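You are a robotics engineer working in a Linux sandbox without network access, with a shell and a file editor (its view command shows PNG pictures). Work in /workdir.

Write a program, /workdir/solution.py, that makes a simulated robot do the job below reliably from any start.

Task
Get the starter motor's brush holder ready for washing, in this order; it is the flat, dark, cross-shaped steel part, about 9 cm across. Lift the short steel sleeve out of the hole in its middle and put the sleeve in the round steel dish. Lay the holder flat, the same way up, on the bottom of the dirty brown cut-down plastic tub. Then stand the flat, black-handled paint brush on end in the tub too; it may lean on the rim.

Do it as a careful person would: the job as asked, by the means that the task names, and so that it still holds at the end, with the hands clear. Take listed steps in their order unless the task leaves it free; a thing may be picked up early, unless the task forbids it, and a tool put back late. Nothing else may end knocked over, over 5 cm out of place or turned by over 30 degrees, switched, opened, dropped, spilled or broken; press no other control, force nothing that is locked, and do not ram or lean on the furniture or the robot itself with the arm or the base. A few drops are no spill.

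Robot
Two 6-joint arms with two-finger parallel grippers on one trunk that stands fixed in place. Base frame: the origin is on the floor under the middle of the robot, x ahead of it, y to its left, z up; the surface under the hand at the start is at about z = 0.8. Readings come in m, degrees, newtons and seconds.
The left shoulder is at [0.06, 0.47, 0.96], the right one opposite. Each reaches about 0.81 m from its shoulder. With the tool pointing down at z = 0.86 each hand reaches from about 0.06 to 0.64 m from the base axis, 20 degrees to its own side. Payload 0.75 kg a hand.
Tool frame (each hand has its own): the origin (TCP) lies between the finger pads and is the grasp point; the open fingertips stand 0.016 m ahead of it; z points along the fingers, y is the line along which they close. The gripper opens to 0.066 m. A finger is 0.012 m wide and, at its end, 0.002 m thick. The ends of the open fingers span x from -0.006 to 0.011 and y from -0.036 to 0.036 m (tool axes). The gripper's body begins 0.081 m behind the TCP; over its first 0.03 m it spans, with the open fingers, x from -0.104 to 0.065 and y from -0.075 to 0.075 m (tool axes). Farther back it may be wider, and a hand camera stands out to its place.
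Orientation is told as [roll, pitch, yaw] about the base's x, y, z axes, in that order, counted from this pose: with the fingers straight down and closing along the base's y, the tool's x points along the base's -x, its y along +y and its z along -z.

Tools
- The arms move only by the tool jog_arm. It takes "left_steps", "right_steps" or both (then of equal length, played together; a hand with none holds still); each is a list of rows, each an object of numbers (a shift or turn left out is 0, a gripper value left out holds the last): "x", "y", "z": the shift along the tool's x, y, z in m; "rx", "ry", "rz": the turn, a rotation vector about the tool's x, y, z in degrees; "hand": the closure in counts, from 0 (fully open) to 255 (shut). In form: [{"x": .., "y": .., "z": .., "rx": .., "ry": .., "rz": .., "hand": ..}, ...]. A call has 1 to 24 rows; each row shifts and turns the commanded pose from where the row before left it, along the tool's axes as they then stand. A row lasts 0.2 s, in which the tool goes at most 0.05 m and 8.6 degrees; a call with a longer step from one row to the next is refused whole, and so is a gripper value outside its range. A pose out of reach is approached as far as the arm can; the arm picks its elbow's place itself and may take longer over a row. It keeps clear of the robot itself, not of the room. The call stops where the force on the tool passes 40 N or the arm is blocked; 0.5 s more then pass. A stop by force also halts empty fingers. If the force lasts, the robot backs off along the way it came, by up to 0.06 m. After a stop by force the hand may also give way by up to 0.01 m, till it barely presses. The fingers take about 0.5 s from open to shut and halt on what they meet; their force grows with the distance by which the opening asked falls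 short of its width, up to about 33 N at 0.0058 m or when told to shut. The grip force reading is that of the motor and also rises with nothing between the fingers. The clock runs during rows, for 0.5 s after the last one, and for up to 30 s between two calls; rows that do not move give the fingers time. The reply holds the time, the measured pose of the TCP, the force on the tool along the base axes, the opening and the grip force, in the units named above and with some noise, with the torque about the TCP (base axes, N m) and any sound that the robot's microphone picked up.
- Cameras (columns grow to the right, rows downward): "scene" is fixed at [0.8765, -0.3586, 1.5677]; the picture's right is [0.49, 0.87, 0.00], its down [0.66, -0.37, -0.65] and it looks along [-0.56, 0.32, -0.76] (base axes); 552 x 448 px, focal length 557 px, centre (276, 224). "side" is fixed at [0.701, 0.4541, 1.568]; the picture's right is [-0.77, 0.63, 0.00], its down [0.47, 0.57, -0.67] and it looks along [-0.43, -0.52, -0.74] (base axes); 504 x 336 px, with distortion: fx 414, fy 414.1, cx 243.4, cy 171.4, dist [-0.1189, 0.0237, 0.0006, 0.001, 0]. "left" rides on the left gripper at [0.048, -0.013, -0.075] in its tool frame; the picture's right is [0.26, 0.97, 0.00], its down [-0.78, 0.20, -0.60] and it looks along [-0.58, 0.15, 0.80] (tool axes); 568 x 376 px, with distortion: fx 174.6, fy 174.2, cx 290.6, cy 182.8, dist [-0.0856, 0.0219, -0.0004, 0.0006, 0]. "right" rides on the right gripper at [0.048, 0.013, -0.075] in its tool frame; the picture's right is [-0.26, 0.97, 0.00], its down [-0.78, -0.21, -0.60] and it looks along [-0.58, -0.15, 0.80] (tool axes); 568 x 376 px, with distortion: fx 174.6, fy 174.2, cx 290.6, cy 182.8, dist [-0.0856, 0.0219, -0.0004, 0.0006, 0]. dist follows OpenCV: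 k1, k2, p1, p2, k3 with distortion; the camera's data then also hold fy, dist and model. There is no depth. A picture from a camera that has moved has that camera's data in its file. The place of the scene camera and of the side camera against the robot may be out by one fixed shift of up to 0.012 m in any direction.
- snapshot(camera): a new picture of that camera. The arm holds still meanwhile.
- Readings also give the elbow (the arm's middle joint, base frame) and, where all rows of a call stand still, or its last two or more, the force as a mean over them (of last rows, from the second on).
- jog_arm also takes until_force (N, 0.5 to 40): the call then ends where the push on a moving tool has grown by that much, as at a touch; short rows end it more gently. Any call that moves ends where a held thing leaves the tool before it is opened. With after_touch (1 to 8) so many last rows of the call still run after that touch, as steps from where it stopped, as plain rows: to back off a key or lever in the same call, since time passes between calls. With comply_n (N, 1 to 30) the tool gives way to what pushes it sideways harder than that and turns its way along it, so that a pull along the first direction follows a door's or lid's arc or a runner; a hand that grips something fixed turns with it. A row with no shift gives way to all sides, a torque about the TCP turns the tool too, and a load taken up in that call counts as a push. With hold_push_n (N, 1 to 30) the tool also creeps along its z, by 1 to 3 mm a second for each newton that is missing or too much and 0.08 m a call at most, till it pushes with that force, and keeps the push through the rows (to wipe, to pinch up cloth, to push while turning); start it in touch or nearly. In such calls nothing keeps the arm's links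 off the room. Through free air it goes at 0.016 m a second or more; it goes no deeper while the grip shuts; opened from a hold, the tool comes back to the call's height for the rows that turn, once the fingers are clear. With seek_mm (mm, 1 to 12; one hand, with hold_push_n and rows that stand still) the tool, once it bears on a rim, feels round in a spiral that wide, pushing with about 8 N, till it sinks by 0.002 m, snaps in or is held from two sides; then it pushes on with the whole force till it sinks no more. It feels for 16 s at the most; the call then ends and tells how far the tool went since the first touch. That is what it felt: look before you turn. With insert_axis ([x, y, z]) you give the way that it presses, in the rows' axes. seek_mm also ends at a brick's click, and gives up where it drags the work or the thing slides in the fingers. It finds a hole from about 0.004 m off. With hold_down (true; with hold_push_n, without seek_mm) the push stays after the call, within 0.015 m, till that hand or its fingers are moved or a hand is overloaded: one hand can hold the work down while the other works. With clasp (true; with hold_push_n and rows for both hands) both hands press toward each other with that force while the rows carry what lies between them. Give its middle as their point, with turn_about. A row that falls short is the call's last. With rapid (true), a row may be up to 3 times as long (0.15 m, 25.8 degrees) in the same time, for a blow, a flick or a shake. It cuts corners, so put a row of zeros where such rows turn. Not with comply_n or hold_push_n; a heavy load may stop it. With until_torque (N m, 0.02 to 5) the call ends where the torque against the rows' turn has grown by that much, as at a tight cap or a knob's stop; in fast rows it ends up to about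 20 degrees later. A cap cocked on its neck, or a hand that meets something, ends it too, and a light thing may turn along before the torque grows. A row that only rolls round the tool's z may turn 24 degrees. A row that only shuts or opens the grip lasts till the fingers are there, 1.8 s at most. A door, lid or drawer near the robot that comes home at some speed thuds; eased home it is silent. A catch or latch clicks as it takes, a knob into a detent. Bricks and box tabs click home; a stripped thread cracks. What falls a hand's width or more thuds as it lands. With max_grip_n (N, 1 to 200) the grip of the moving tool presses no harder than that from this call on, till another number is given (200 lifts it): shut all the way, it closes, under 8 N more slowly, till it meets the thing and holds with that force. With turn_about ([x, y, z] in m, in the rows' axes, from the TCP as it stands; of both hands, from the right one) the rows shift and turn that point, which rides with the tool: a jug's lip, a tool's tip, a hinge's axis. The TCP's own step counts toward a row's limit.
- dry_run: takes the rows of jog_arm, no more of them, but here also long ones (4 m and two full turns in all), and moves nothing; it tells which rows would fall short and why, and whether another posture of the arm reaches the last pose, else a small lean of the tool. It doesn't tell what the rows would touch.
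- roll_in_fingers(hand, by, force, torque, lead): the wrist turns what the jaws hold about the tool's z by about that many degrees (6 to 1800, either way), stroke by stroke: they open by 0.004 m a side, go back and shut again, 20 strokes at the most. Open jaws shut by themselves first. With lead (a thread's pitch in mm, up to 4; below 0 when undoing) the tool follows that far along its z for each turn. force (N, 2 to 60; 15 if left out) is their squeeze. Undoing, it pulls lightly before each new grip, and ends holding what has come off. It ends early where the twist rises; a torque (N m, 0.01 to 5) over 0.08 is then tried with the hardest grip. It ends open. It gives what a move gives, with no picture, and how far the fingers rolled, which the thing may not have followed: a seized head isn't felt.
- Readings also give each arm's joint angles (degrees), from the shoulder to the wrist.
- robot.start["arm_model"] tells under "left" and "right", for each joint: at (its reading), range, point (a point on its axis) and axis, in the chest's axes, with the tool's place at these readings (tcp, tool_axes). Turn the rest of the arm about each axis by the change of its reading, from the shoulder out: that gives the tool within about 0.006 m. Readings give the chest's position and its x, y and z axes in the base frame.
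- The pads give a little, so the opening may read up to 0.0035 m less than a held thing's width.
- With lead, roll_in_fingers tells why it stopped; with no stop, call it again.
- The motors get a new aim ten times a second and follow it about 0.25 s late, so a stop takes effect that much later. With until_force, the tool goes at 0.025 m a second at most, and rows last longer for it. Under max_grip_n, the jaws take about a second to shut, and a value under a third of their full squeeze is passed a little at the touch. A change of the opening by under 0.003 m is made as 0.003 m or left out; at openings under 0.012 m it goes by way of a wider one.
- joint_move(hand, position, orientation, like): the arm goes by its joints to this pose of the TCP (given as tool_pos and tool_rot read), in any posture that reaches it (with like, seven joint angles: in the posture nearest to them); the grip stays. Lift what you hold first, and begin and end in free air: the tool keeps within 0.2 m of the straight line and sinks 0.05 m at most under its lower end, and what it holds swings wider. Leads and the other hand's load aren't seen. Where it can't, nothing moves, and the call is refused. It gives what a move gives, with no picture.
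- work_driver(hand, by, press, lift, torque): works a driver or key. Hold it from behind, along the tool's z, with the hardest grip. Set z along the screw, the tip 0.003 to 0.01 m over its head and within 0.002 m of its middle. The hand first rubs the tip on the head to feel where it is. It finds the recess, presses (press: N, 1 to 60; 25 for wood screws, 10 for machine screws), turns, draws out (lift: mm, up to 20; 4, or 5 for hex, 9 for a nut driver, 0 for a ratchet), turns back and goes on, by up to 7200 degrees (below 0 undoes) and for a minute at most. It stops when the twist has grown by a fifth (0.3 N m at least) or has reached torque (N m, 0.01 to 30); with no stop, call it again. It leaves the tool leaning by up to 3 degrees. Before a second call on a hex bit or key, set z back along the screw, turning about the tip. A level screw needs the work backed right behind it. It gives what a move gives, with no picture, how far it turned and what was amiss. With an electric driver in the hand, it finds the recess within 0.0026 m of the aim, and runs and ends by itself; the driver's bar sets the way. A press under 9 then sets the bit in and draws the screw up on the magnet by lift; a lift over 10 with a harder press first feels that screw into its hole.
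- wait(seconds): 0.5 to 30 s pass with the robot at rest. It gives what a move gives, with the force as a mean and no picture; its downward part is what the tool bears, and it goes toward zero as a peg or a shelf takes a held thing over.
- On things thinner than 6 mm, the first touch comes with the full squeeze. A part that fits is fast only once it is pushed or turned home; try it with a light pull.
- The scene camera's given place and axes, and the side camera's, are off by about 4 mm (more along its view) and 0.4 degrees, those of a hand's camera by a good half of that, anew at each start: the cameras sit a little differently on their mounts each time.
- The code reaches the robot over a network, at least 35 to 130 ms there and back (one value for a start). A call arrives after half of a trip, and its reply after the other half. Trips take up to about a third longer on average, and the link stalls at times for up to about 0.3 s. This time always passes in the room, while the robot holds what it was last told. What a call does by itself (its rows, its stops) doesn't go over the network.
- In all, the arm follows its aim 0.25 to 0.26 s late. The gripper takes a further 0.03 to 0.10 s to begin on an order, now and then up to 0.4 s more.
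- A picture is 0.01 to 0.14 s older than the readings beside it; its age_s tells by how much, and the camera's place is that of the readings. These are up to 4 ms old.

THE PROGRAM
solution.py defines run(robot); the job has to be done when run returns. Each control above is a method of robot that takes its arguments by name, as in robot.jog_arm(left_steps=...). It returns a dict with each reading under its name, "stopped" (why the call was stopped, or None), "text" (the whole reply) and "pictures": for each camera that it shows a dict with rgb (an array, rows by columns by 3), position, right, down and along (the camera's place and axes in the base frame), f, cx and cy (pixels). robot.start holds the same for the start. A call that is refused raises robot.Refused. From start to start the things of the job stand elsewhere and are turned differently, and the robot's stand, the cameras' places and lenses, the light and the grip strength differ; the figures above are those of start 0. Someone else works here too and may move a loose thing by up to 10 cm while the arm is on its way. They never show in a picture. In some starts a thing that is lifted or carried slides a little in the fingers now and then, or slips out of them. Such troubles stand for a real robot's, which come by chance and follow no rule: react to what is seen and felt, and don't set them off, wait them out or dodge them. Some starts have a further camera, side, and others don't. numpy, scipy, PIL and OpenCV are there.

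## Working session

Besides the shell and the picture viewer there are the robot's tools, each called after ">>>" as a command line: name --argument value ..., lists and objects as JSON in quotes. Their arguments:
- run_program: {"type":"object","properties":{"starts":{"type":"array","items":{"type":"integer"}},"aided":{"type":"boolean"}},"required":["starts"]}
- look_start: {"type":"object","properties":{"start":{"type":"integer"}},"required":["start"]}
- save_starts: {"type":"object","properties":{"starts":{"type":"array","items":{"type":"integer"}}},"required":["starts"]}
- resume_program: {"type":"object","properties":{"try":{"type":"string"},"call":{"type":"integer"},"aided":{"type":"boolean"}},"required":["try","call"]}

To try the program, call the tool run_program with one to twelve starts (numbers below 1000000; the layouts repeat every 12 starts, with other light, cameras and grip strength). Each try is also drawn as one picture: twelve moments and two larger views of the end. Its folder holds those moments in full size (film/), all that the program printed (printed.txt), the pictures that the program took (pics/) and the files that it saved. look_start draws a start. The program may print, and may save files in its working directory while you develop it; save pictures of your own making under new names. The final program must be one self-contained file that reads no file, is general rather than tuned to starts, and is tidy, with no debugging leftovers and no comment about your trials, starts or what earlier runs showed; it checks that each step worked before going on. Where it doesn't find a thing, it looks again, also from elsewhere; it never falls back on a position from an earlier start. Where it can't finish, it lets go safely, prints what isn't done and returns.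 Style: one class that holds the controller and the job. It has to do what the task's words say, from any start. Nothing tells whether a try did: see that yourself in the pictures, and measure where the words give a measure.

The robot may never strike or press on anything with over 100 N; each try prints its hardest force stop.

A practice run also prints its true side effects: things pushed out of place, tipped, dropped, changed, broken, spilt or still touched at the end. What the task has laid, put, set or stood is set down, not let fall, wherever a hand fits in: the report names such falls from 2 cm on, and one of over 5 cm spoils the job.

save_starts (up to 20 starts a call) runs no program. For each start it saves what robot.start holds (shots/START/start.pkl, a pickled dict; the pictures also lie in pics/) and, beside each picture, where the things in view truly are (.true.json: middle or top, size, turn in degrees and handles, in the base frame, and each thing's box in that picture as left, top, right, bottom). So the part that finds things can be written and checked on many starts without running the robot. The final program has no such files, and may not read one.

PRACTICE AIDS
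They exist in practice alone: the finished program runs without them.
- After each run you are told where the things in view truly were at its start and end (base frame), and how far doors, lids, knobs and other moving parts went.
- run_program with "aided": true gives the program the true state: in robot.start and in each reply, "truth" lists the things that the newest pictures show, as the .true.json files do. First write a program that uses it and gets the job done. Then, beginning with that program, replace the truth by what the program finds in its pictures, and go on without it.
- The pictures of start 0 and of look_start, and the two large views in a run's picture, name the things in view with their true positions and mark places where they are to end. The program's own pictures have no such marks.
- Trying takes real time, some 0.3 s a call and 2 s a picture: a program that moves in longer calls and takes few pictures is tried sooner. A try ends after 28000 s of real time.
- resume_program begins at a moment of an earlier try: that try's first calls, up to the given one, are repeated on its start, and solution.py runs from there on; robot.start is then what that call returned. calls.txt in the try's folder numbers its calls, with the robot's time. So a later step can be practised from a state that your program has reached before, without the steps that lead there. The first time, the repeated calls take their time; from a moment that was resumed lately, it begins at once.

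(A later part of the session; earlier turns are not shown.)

```bash
cd /workdir && for r in 011_start13 011_start14; do echo == $r; sed -n '/PLAN brush/,$p' runs/$r/log.txt | cut -c1-200 | tail -48; done
```

```text
== 011_start13
 57 straight r t112 at [ 554. -356.  823.] err [ 1.8  0.  -0.2] [-0.5 -0.1 -0.1] q [ 4. 53. 53. 22. 92. 46.] F [-24.6, -2.1, 2.0] w 0.0394 
 58 look right
      find brush r0.03 0.70/0.88 [ 525.5 -326.9  798.6] yaw 134.3 slope 2.5 next [] 0.2s
 59 straight r t115 at [ 555. -354.  808.] err [1.4 1.7 4.1] [-0.5  0.4  0.2] q [ 4. 53. 56. 22. 88. 45.] F [24.8, 0.8, -2.6] w 0.0398 
         TRUE brush [0.526, -0.327, 0.807] yaw 136.0 tilt 1 z [0.8, 0.814]
 61 grip 0.000 r t120 at [ 556. -353.  809.] err [0.7 1.5 0.6] [-0.3  0.1 -0.1] q [ 4. 53. 56. 22. 88. 45.] F [3.2, -0.1, -1.2] w 0.0133 
         TRUE brush [0.524, -0.328, 0.831] yaw 136.0 tilt 0 z [0.824, 0.838]
 62 straight r t122 at [ 553. -354.  833.] err [ 0.3  2.6 -1.4] [-0.3  0.5  0. ] q [ 4. 50. 56. 22. 90. 46.] F [2.5, 0.0, -9.3] w 0.0133 
         TRUE brush [0.525, -0.327, 0.889] yaw 136.0 tilt 1 z [0.882, 0.896]
 63 straight r t124 at [ 553. -354.  891.] err [ 0.4  0.1 -0.8] [-0.1  0.1 -0.2] q [ 4. 47. 50. 22. 98. 49.] F [0.5, 0.7, -8.5] w 0.0133 
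         TRUE brush [0.417, -0.123, 0.998] yaw -116.0 tilt 65 z [0.905, 1.091]
 64 swing    r t129 at [ 428. -111. 1033.] err [-2.  -0.5  2.9] [ 0.3  0.1 -0.3] q [ 38.   6.  95.  24.  43. -33.] F [15.3, 10.6, 1.9] w 0.0133 
 65 look right
      find tub r0.03 0.71/0.93 [524.6 -83.7 800.7] yaw -0.4 slope 5.0 next [] 0.1s
   WATCH share 0.86 inhand [-2.8 -1.5  2.   3.3  1.3  0.8] foot r 145.3 z 105.9 az -153 lean -26.2 | centre err [ 3.7  8.9 -4. ] lean err -1.2
         TRUE brush [0.515, -0.111, 0.986] yaw 155.0 tilt 90 z [0.887, 1.085]
 66 straight r t132 at [ 524. -115. 1031.] err [-0.6  0.5 -1.3] [ 0.   0.3 -0.4] q [ 25.  16.  96.  82.  37. -94.] F [-13.8, -4.6, -0.4] w 0.0133 
         TRUE brush [0.507, -0.113, 0.924] yaw 146.0 tilt 90 z [0.825, 1.023]
 67 straight r t135 at [ 518. -118.  970.] err [ 0.9  0.2 -0.4] [ 0.1 -0.2 -0.3] q [  25.   21.  103.   98.   37. -112.] F [0.4, 1.5, 5.1] w 0.0133 
 68 look right
      find tub r0.03 0.49/0.67 [539.3 -88.  810. ] yaw -0.6 slope 3.0 next [1.04, 0.87] 0.1s
      find tub r0.14 0.41/0.59 [551.1 -82.2 802.6] yaw -0.7 slope 4.0 next [0.67, 0.65] 0.0s
   WATCH share 0.79 inhand [-4.4 -1.2  2.5  0.3  7.1  1.1] foot r 42.6 z 26.2 az -140 lean -5.6 | centre err [2.5 3.3 0. ] lean err -5.6
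         TRUE brush [0.507, -0.126, 0.923] yaw 47.0 tilt 96 z [0.824, 1.023]
 69 straight r t137 at [ 516. -134.  969.] err [ 0.2 -0.5 -0. ] [ 0.1 -0.   0.2] q [  24.   19.  110.  116.   39. -132.] F [14.2, 7.9, -6.9] w 0.0133 
 70 look right
      find tub r0.03 0.47/0.69 [541.4 -90.1 811.1] yaw -0.6 slope 3.0 next [0.95, 0.94] 0.1s
      find tub r0.14 0.43/0.69 [541.4 -90.1 811.1] yaw -0.6 slope 3.0 next [1.1, 0.72] 0.1s
   WATCH share 0.73 inhand [-5.8  0.5  1.8  1.3  2.5 -1.4] foot r 29.7 z 26.8 az -116 lean 4.7 | centre err [4.1 6.6 1.9] lean err -1.3
         TRUE holder [0.538, -0.082, 0.81] yaw -69.0 tilt 0 z [0.804, 0.817]
         TRUE brush [0.51, -0.129, 0.903] yaw 94.0 tilt 92 z [0.804, 1.002]
         TRUE tub [0.531, -0.09, 0.837] yaw -92.0 tilt 0 z [0.8, 0.874]
 71 straight r t140 at [ 522. -136.  948.] err [ 2.1 -0.1  3.2] [ 0.4 -0.5  0. ] q [  24.   22.  108.  109.   37. -125.] F [-11.9, -6.0, 4.4] w 0.0133 
 72 look right
      find tub r0.03 0.57/1.00 [540.3 -93.  810.6] yaw -0.5 slope 2.8 next [1.18, 1.01] 0.1s
   WATCH share 0.78 inhand [-4.6 -0.7  2.9 -0.1  7.4  0.9] foot r 47.2 z 4.3 az -124 lean -4.0 | centre err [ 1.3  4.1 -0.5] lean err -6.0
         TRUE brush [0.504, -0.133, 0.901] yaw 60.0 tilt 104 z [0.804, 0.998]
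 73 straight r t144 at [ 513. -149.  946.] err [ 1.  -1.4  1.6] [ 0.1 -0.1  0.2] q [  22.   24.  115.  129.   52. -148.] F [2.5, 2.4, 7.0] w 0.0133 
 74 look right
      find tub r0.03 0.62/0.93 [543.6 -97.8 811.2] yaw -0.6 slope 2.6 next [1.18, 0.88] 0.1s
   WATCH share 0.72 inhand [-5.  -0.9  4.4 -0.9  8.9  0.4] foot r 34.0 z 3.6 az -126 lean 6.6 | centre err [1.9 5.4 0.4] lean err -7.4
         TRUE brush [0.505, -0.135, 0.901] yaw 61.0 tilt 104 z [0.804, 0.998]
 76 grip 0.040 r t147 at [ 514. -150.  947.] err [ 0.8 -0.8  0.3] [ 0.4 -0.   0.2] q [  22.   24.  115.  130.   52. -148.] F [3.3, 2.8, -3.0] w 0.0405 
 77 look right
 78 straight r t150 at [ 475. -219.  963.] err [ 1.4 -1.5  4.7] [ 0.5 -0.8 -0.2] q [  13.   14.  129.  123.   59. -149.] F [12.6, 5.0, -8.1] w 0.0405 
 79 look right
 81 swing    r t157 at [ 278. -400. 1033.] err [-1.6  0.4  2.7] [-0.5 -1.5 -0.2] q [ 17. -25. 117.   0.  87.   2.] F [3.6, -0.3, -7.8] w 0.0405 
 82 look scene
== 011_start14
 51 straight r t94 at [ 380. -379.  803.] err [-1.7  1.3  2.1] [ 0.1 -0.3 -0.3] q [ 6. 33. 99. 15. 80. 24.] F [-20.2, -3.4, 8.8] w 0.0391 
 53 grip 0.000 r t98 at [ 380. -379.  803.] err [-0.2  0.6 -0. ] [-0.2  0.   0. ] q [ 6. 33. 99. 16. 80. 24.] F [12.6, 0.0, 0.7] w 0.0133 
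         TRUE brush [0.348, -0.358, 0.834] yaw 153.0 tilt 0 z [0.827, 0.842]
 54 straight r t100 at [ 380. -378.  830.] err [-1.8  1.8 -0.4] [0.  0.1 0.1] q [ 6. 30. 98. 16. 84. 26.] F [-3.5, 0.4, -9.5] w 0.0133 
         TRUE brush [0.347, -0.358, 0.848] yaw 153.0 tilt 0 z [0.84, 0.855]
 55 straight r t102 at [ 379. -377.  844.] err [-1.   0.1 -0.1] [-0.2 -0.1  0.1] q [ 6. 28. 98. 16. 85. 26.] F [-1.0, -0.1, -10.0] w 0.0133 
         TRUE brush [0.389, -0.132, 0.987] yaw 157.0 tilt 75 z [0.89, 1.084]
 56 swing    r t106 at [ 404. -136. 1027.] err [0.6 2.5 1.1] [-0.  -0.3  0.1] q [ 61.  16.  82. -43.  78.  90.] F [0.7, 0.7, -8.1] w 0.0133 
 57 look right
      find tub r0.03 0.73/0.96 [507.4 -80.5 810.4] yaw -0.5 slope 2.0 next [0.92] 0.1s
   WATCH share 0.79 inhand [-4.2  1.3 -0.3 -1.8  3.  -1.7] foot r 139.1 z 91.3 az -163 lean -16.8 | centre err [ 5.8  3.6 -1.4] lean err -1.8
         TRUE brush [0.482, -0.081, 0.993] yaw 27.0 tilt 91 z [0.894, 1.092]
 58 straight r t109 at [ 484.  -80. 1037.] err [-0.9  0.6 -4.1] [ 0.5  0.2 -0.5] q [ 61.  36.  57. -59.  83.  91.] F [-13.3, -24.1, -8.2] w 0.0133 
         TRUE brush [0.476, -0.075, 0.937] yaw 39.0 tilt 91 z [0.838, 1.037]
 59 straight r t112 at [478. -74. 981.] err [0.3 2.2 2.5] [-0.3  0.1  0.2] q [ 62.  38.  64. -61.  78. 100.] F [3.1, 3.9, 5.6] w 0.0133 
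 60 look right
      find tub r0.03 0.39/0.56 [500.4 -74.8 812.6] yaw -0.5 slope 0.4 next [0.71, 0.63] 0.1s
      find tub r0.14 0.35/0.56 [500.2 -74.7 812.7] yaw -0.5 slope 0.6 next [0.79, 0.74] 0.0s
   WATCH share 0.73 inhand [-4.6  2.8 -2.3 -0.7  3.1 -2.2] foot r 18.4 z 35.2 az 167 lean 0.9 | centre err [ 3.9 -2.4 -3.3] lean err -0.1
         TRUE holder [0.507, -0.078, 0.81] yaw -71.0 tilt 0 z [0.804, 0.817]
         TRUE brush [0.458, -0.064, 0.928] yaw 42.0 tilt 91 z [0.829, 1.027]
         TRUE tub [0.498, -0.079, 0.837] yaw -90.0 tilt 0 z [0.8, 0.874]
 61 straight r t115 at [461. -62. 972.] err [-0.  -0.1 -0. ] [-0.  -0.1  0. ] q [ 64.  39.  64. -60.  80. 100.] F [-8.2, -20.5, -1.4] w 0.0133 
 62 look right
      find tub r0.03 0.50/0.76 [498.6 -73.5 812.2] yaw -0.5 slope 0.8 next [1.05, 0.85] 0.1s
      find tub r0.14 0.47/0.76 [498.5 -73.5 812.3] yaw -0.5 slope 0.8 next [0.95, 0.7] 0.0s
   WATCH share 0.79 inhand [-0.9  3.  -8.5 -0.5 -4.4 -2.5] foot r 27.6 z 27.9 az 162 lean 6.9 | centre err [ 3.  -1.4 -2.4] lean err 5.9
         TRUE holder [0.495, -0.073, 0.81] yaw -74.0 tilt 0 z [0.804, 0.817]
         TRUE brush [0.455, -0.064, 0.904] yaw 144.0 tilt 84 z [0.805, 1.004]
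         TRUE tub [0.486, -0.074, 0.837] yaw -93.0 tilt 0 z [0.8, 0.874]
 63 straight r t118 at [463. -64. 947.] err [-0.8 -0.8  1. ] [ 0.2 -0.2 -0.1] q [ 62.  39.  64. -53.  76.  98.] F [-3.3, -4.8, -1.7] w 0.0133 
 64 look right
      find tub r0.03 0.56/0.91 [489.8 -71.5 809.4] yaw -0.5 slope 2.0 next [1.13, 0.93] 0.1s
   WATCH share 0.76 inhand [-1.6  1.4 -9.2  0.6 -4.1 -0.4] foot r 32.6 z 7.2 az 159 lean -1.2 | centre err [2.2 0.2 1.7] lean err 4.8
         TRUE brush [0.441, -0.058, 0.903] yaw -9.0 tilt 94 z [0.804, 1.002]
 65 straight r t121 at [442. -54. 947.] err [0.4 1.2 4.8] [-0.4 -0.7  0.1] q [ 67.  40.  70. -64.  78. 107.] F [3.9, 4.7, 7.3] w 0.0133 
 66 look right
      find tub r0.03 0.70/0.91 [488.6 -68.7 812. ] yaw -0.5 slope 3.4 next [1.16, 1.13] 0.1s
   WATCH share 0.67 inhand [-1.3  2.  -7.2  1.5 -4.4 -0.4] foot r 28.1 z 4.9 az 162 lean 7.7 | centre err [ 6.4 -1.5 -0.5] lean err 3.7
         TRUE holder [0.493, -0.075, 0.81] yaw -76.0 tilt 0 z [0.804, 0.817]
         TRUE tub [0.484, -0.075, 0.837] yaw -95.0 tilt 0 z [0.8, 0.874]
         TRUE brush [0.513, -0.088, 0.865] yaw 155.0 tilt 36 z [0.801, 0.928]
 68 grip 0.040 r t125 at [442. -54. 947.] err [-0.2 -0.   0.2] [ 0.1 -0.1 -0. ] q [ 67.  40.  70. -64.  78. 107.] F [4.7, 8.7, -0.1] w 0.0403 
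 69 look right
 70 straight r t128 at [376. -30. 982.] err [ 0.   0.6 -2.4] [ 0.2 -0.4 -0.4] q [ 75.  38.  66. -62.  87. 105.] F [0.6, -2.2, -9.2] w 0.0403 
 71 look right
 72 swing    r t132 at [ 276. -399. 1034.] err [-4.3  0.6  3.6] [-0.3 -1.4  0.6] q [ 18. -25. 117.   0.  87.   3.] F [11.6, 5.5, 6.2] w 0.0403 
 73 look scene
```

```bash
cd /workdir && sed -n '/PLAN brush/,$p' runs/011_start20/log.txt | cut -c1-200 | sed -n 12,62p; grep -n -B3 -A3 "TRUE tub \[0.6" runs/011_start16/log.txt | cut -c1-200
```

```text
         TRUE brush [0.469, -0.266, 0.808] yaw -174.0 tilt 5 z [0.798, 0.818]
 55 grip 0.000 r t103 at [ 507. -262.  805.] err [-0.7  0.7 -0.2] [-0.3  0.1 -0. ] q [23. 52. 55.  4. 91. 16.] F [2.0, 1.5, -0.2] w 0.0133 
         TRUE brush [0.471, -0.267, 0.832] yaw -174.0 tilt 6 z [0.821, 0.843]
 56 straight r t106 at [ 509. -263.  828.] err [-0.7  0.  -1.6] [0.  0.3 0.1] q [23. 51. 52.  3. 95. 17.] F [-2.7, -1.4, -7.9] w 0.0133 
         TRUE brush [0.47, -0.267, 0.845] yaw -174.0 tilt 6 z [0.834, 0.856]
 57 straight r t107 at [ 509. -264.  841.] err [-0.2 -0.2 -1.7] [ 0.   0.2 -0. ] q [23. 51. 51.  3. 97. 17.] F [-2.3, -2.1, -8.5] w 0.0133 
         TRUE brush [0.465, -0.097, 0.998] yaw -123.0 tilt 57 z [0.912, 1.084]
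 58 swing    r t110 at [ 481.  -79. 1030.] err [ 0.3 -1.9  0.3] [ 0.4  0.1 -0. ] q [ 37.  17.  79.  23.  47. -32.] F [18.8, 12.3, 4.0] w 0.0133 
 59 look right
      find tub r0.03 0.66/0.87 [581.3 -52.8 802.7] yaw -0.4 slope 2.0 next [1.26] 0.1s
   WATCH share 0.82 inhand [-3.1  0.6 -0.4 -2.5  3.7 -0.9] foot r 170.1 z 117.6 az -148 lean -36.2 | centre err [ 3.8  2.2 -1. ] lean err -3.2
         TRUE brush [0.567, -0.069, 0.989] yaw 107.0 tilt 92 z [0.889, 1.088]
 60 straight r t114 at [ 577.  -76. 1031.] err [-0.1 -2.6 -2.3] [0.4 0.8 0.4] q [  28.   26.   88.  106.   29. -114.] F [-14.7, -6.7, 3.1] w 0.0133 
         TRUE brush [0.561, -0.072, 0.927] yaw 98.0 tilt 92 z [0.828, 1.027]
 61 straight r t116 at [572. -80. 970.] err [-0.  -1.3 -1.3] [ 0.5  0.3 -0. ] q [  28.   30.   94.  123.   34. -133.] F [3.2, 1.8, 5.4] w 0.0133 
 62 look right
      find tub r0.03 0.21/0.00 [596.8 -57.7 802.3] yaw -0.4 slope 2.0 next [0.21, 0.18] 0.0s
      find tub r0.14 0.26/0.54 [693.  -18.7 803.7] yaw -0.2 slope 6.4 next [0.52, 0.19] 0.0s
SETBACK the tub is not where it was
ATTEMPT brush
         TRUE brush [0.562, -0.075, 0.93] yaw 113.0 tilt 91 z [0.831, 1.029]
 63 straight r t118 at [573. -83. 973.] err [ 0.7 -2.6 -3.6] [0.8 1.  0.2] q [  28.   30.   94.  121.   32. -131.] F [8.4, 4.5, -6.8] w 0.0133 
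         TRUE holder [0.557, -0.053, 0.81] yaw -73.0 tilt 0 z [0.804, 0.817]
         TRUE brush [0.26, -0.37, 1.018] yaw -157.0 tilt 22 z [0.975, 1.061]
         TRUE tub [0.548, -0.063, 0.837] yaw -21.0 tilt 0 z [0.8, 0.874]
         TRUE brush [0.242, -0.414, 1.027] yaw -166.0 tilt 18 z [0.99, 1.064]
 65 swing    r t124 at [ 278. -403. 1034.] err [-2.2 -2.6  4.3] [-0.1 -1.3 -0. ] q [ 17. -25. 116.   0.  87.   2.] F [11.6, 5.6, 4.2] w 0.0133 
 66 look scene
 67 look side
      find tub rall 0.88/0.96 [560.7 -72.4 812.4] yaw -0.4 slope 0.7 next [1.51, 0.99] 0.1s
      find tub rall 0.85/0.92 [555.2 -55.2 812.7] yaw -0.4 slope 0.7 next [1.37, 0.85] 0.1s
         TRUE brush [0.435, -0.11, 0.99] yaw -115.0 tilt 66 z [0.896, 1.084]
 68 swing    r t128 at [ 447.  -97. 1025.] err [ 0.  -1.  -0.7] [ 0.1  0.1 -0.2] q [ 38.   6. 101.  32.  27. -44.] F [-9.3, -7.4, -0.8] w 0.0133 
 69 look right
      find tub r0.03 0.54/0.70 [559.5 -59.8 793.2] yaw -0.4 slope 2.9 next [1.21, 1.14] 0.1s
      find tub r0.14 0.46/0.70 [548.9 -63.6 801.5] yaw -0.4 slope 1.8 next [0.42, 0.4] 0.0s
   WATCH share 0.87 inhand [-3.1 -2.3  8.2 -2.3  8.3  0.8] foot r 164.4 z 116.0 az -148 lean -33.1 | centre err [-0.4  6.6  8.5] lean err -9.1
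         TRUE brush [0.533, -0.079, 0.979] yaw 58.0 tilt 99 z [0.88, 1.077]
 70 straight r t131 at [ 541.  -90. 1022.] err [-2.1  0.1 -2.8] [-0.   0.4  0.1] q [  29.   22.  102.  129.   38. -140.] F [-11.9, -6.2, 2.8] w 0.0133 
         TRUE brush [0.529, -0.081, 0.92] yaw 60.0 tilt 99 z [0.822, 1.018]
 71 straight r t134 at [537. -93. 962.] err [-1.6  1.3  0.4] [-0.   0.2  0.2] q [  28.   28.  105.  137.   45. -151.] F [1.2, 1.4, 5.7] w 0.0133 
 72 look right
      find tub r0.03 0.23/0.00 [587.1 -56.4 793.7] yaw -0.4 slope 2.9 next [0.19, 0.16] 0.0s
      find tub r0.14 0.23/0.51 [675.7 -28.4 800.6] yaw -0.2 slope 6.3 next [0.47, 0.19] 0.0s
SETBACK the tub is not where it was
ATTEMPT brush
         TRUE brush [0.527, -0.083, 0.922] yaw 63.0 tilt 97 z [0.823, 1.021]
 73 straight r t135 at [536. -94. 965.] err [ -1.1  -1.2 -10.6] [0.1 1.6 0.5] q [  28.   27.  105.  135.   43. -148.] F [3.6, 1.5, -8.3] w 0.0133 
         TRUE holder [0.504, -0.056, 0.81] yaw -80.0 tilt 0 z [0.804, 0.817]
         TRUE brush [0.261, -0.33, 1.006] yaw -150.0 tilt 28 z [0.957, 1.054]
         TRUE tub [0.494, -0.065, 0.837] yaw -29.0 tilt 0 z [0.8, 0.874]
65-         TRUE holder [0.413, 0.004, 0.863] yaw -91.0 tilt 3 z [0.855, 0.872]
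66- 31 straight l t60 at [445.   3. 863.] err [  0.3   1.9 -10.7] [ 1.1 -0.3  0.5] q [  60.   47.   57.  -31.   66. -112.] F [0.9, 0.5, -9.4] w 0.0168 
67-         TRUE holder [0.522, 0.042, 0.893] yaw -119.0 tilt 2 z [0.886, 0.901]
68:         TRUE tub [0.603, 0.018, 0.85] yaw -99.0 tilt 17 z [0.795, 0.905]
69- 32 swing    l t62 at [548.  27. 891.] err [-1.9 -0.8 -7.1] [ 0.1 -0.4  0.1] q [  45.   46.   54.   -9.   52. -162.] F [-15.9, 14.8, -3.1] w 0.0168 
70:         TRUE tub [0.604, 0.017, 0.848] yaw -101.0 tilt 15 z [0.795, 0.901]
71- 33 look left
72-      find tub r0.03 0.23/0.43 [565.1  32.2 783.9] yaw -0.2 slope 0.9 next [0.52, 0.49] 0.1s
73-      find tub r0.14 0.44/0.74 [595.2  14.8 807.1] yaw 0.4 slope 14.2 next [0.53] 0.0s
74-SETBACK the tub has been moved
75-ATTEMPT holder
76-         TRUE holder [0.402, 0.031, 0.848] yaw -118.0 tilt 2 z [0.84, 0.857]
77:         TRUE tub [0.6, 0.02, 0.837] yaw -104.0 tilt 0 z [0.8, 0.874]
78- 34 swing    l t65 at [429.  17. 846.] err [-1.1 -0.2 -6.2] [ 0.5 -0.8 -0.5] q [  56.   35.   83.  -21.   38. -140.] F [11.9, -17.3, -5.0] w 0.0168 
79-         TRUE holder [0.404, 0.031, 0.807] yaw -118.0 tilt 1 z [0.8, 0.815]
80- 35 straight l t68 at [431.  16. 805.] err [ 0.8 -0.5  4.8] [-0.4  0.5  0.1] q [  55.   39.   86.  -25.   30. -136.] F [-0.3, -1.0, 7.5] w 0.0168 
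```

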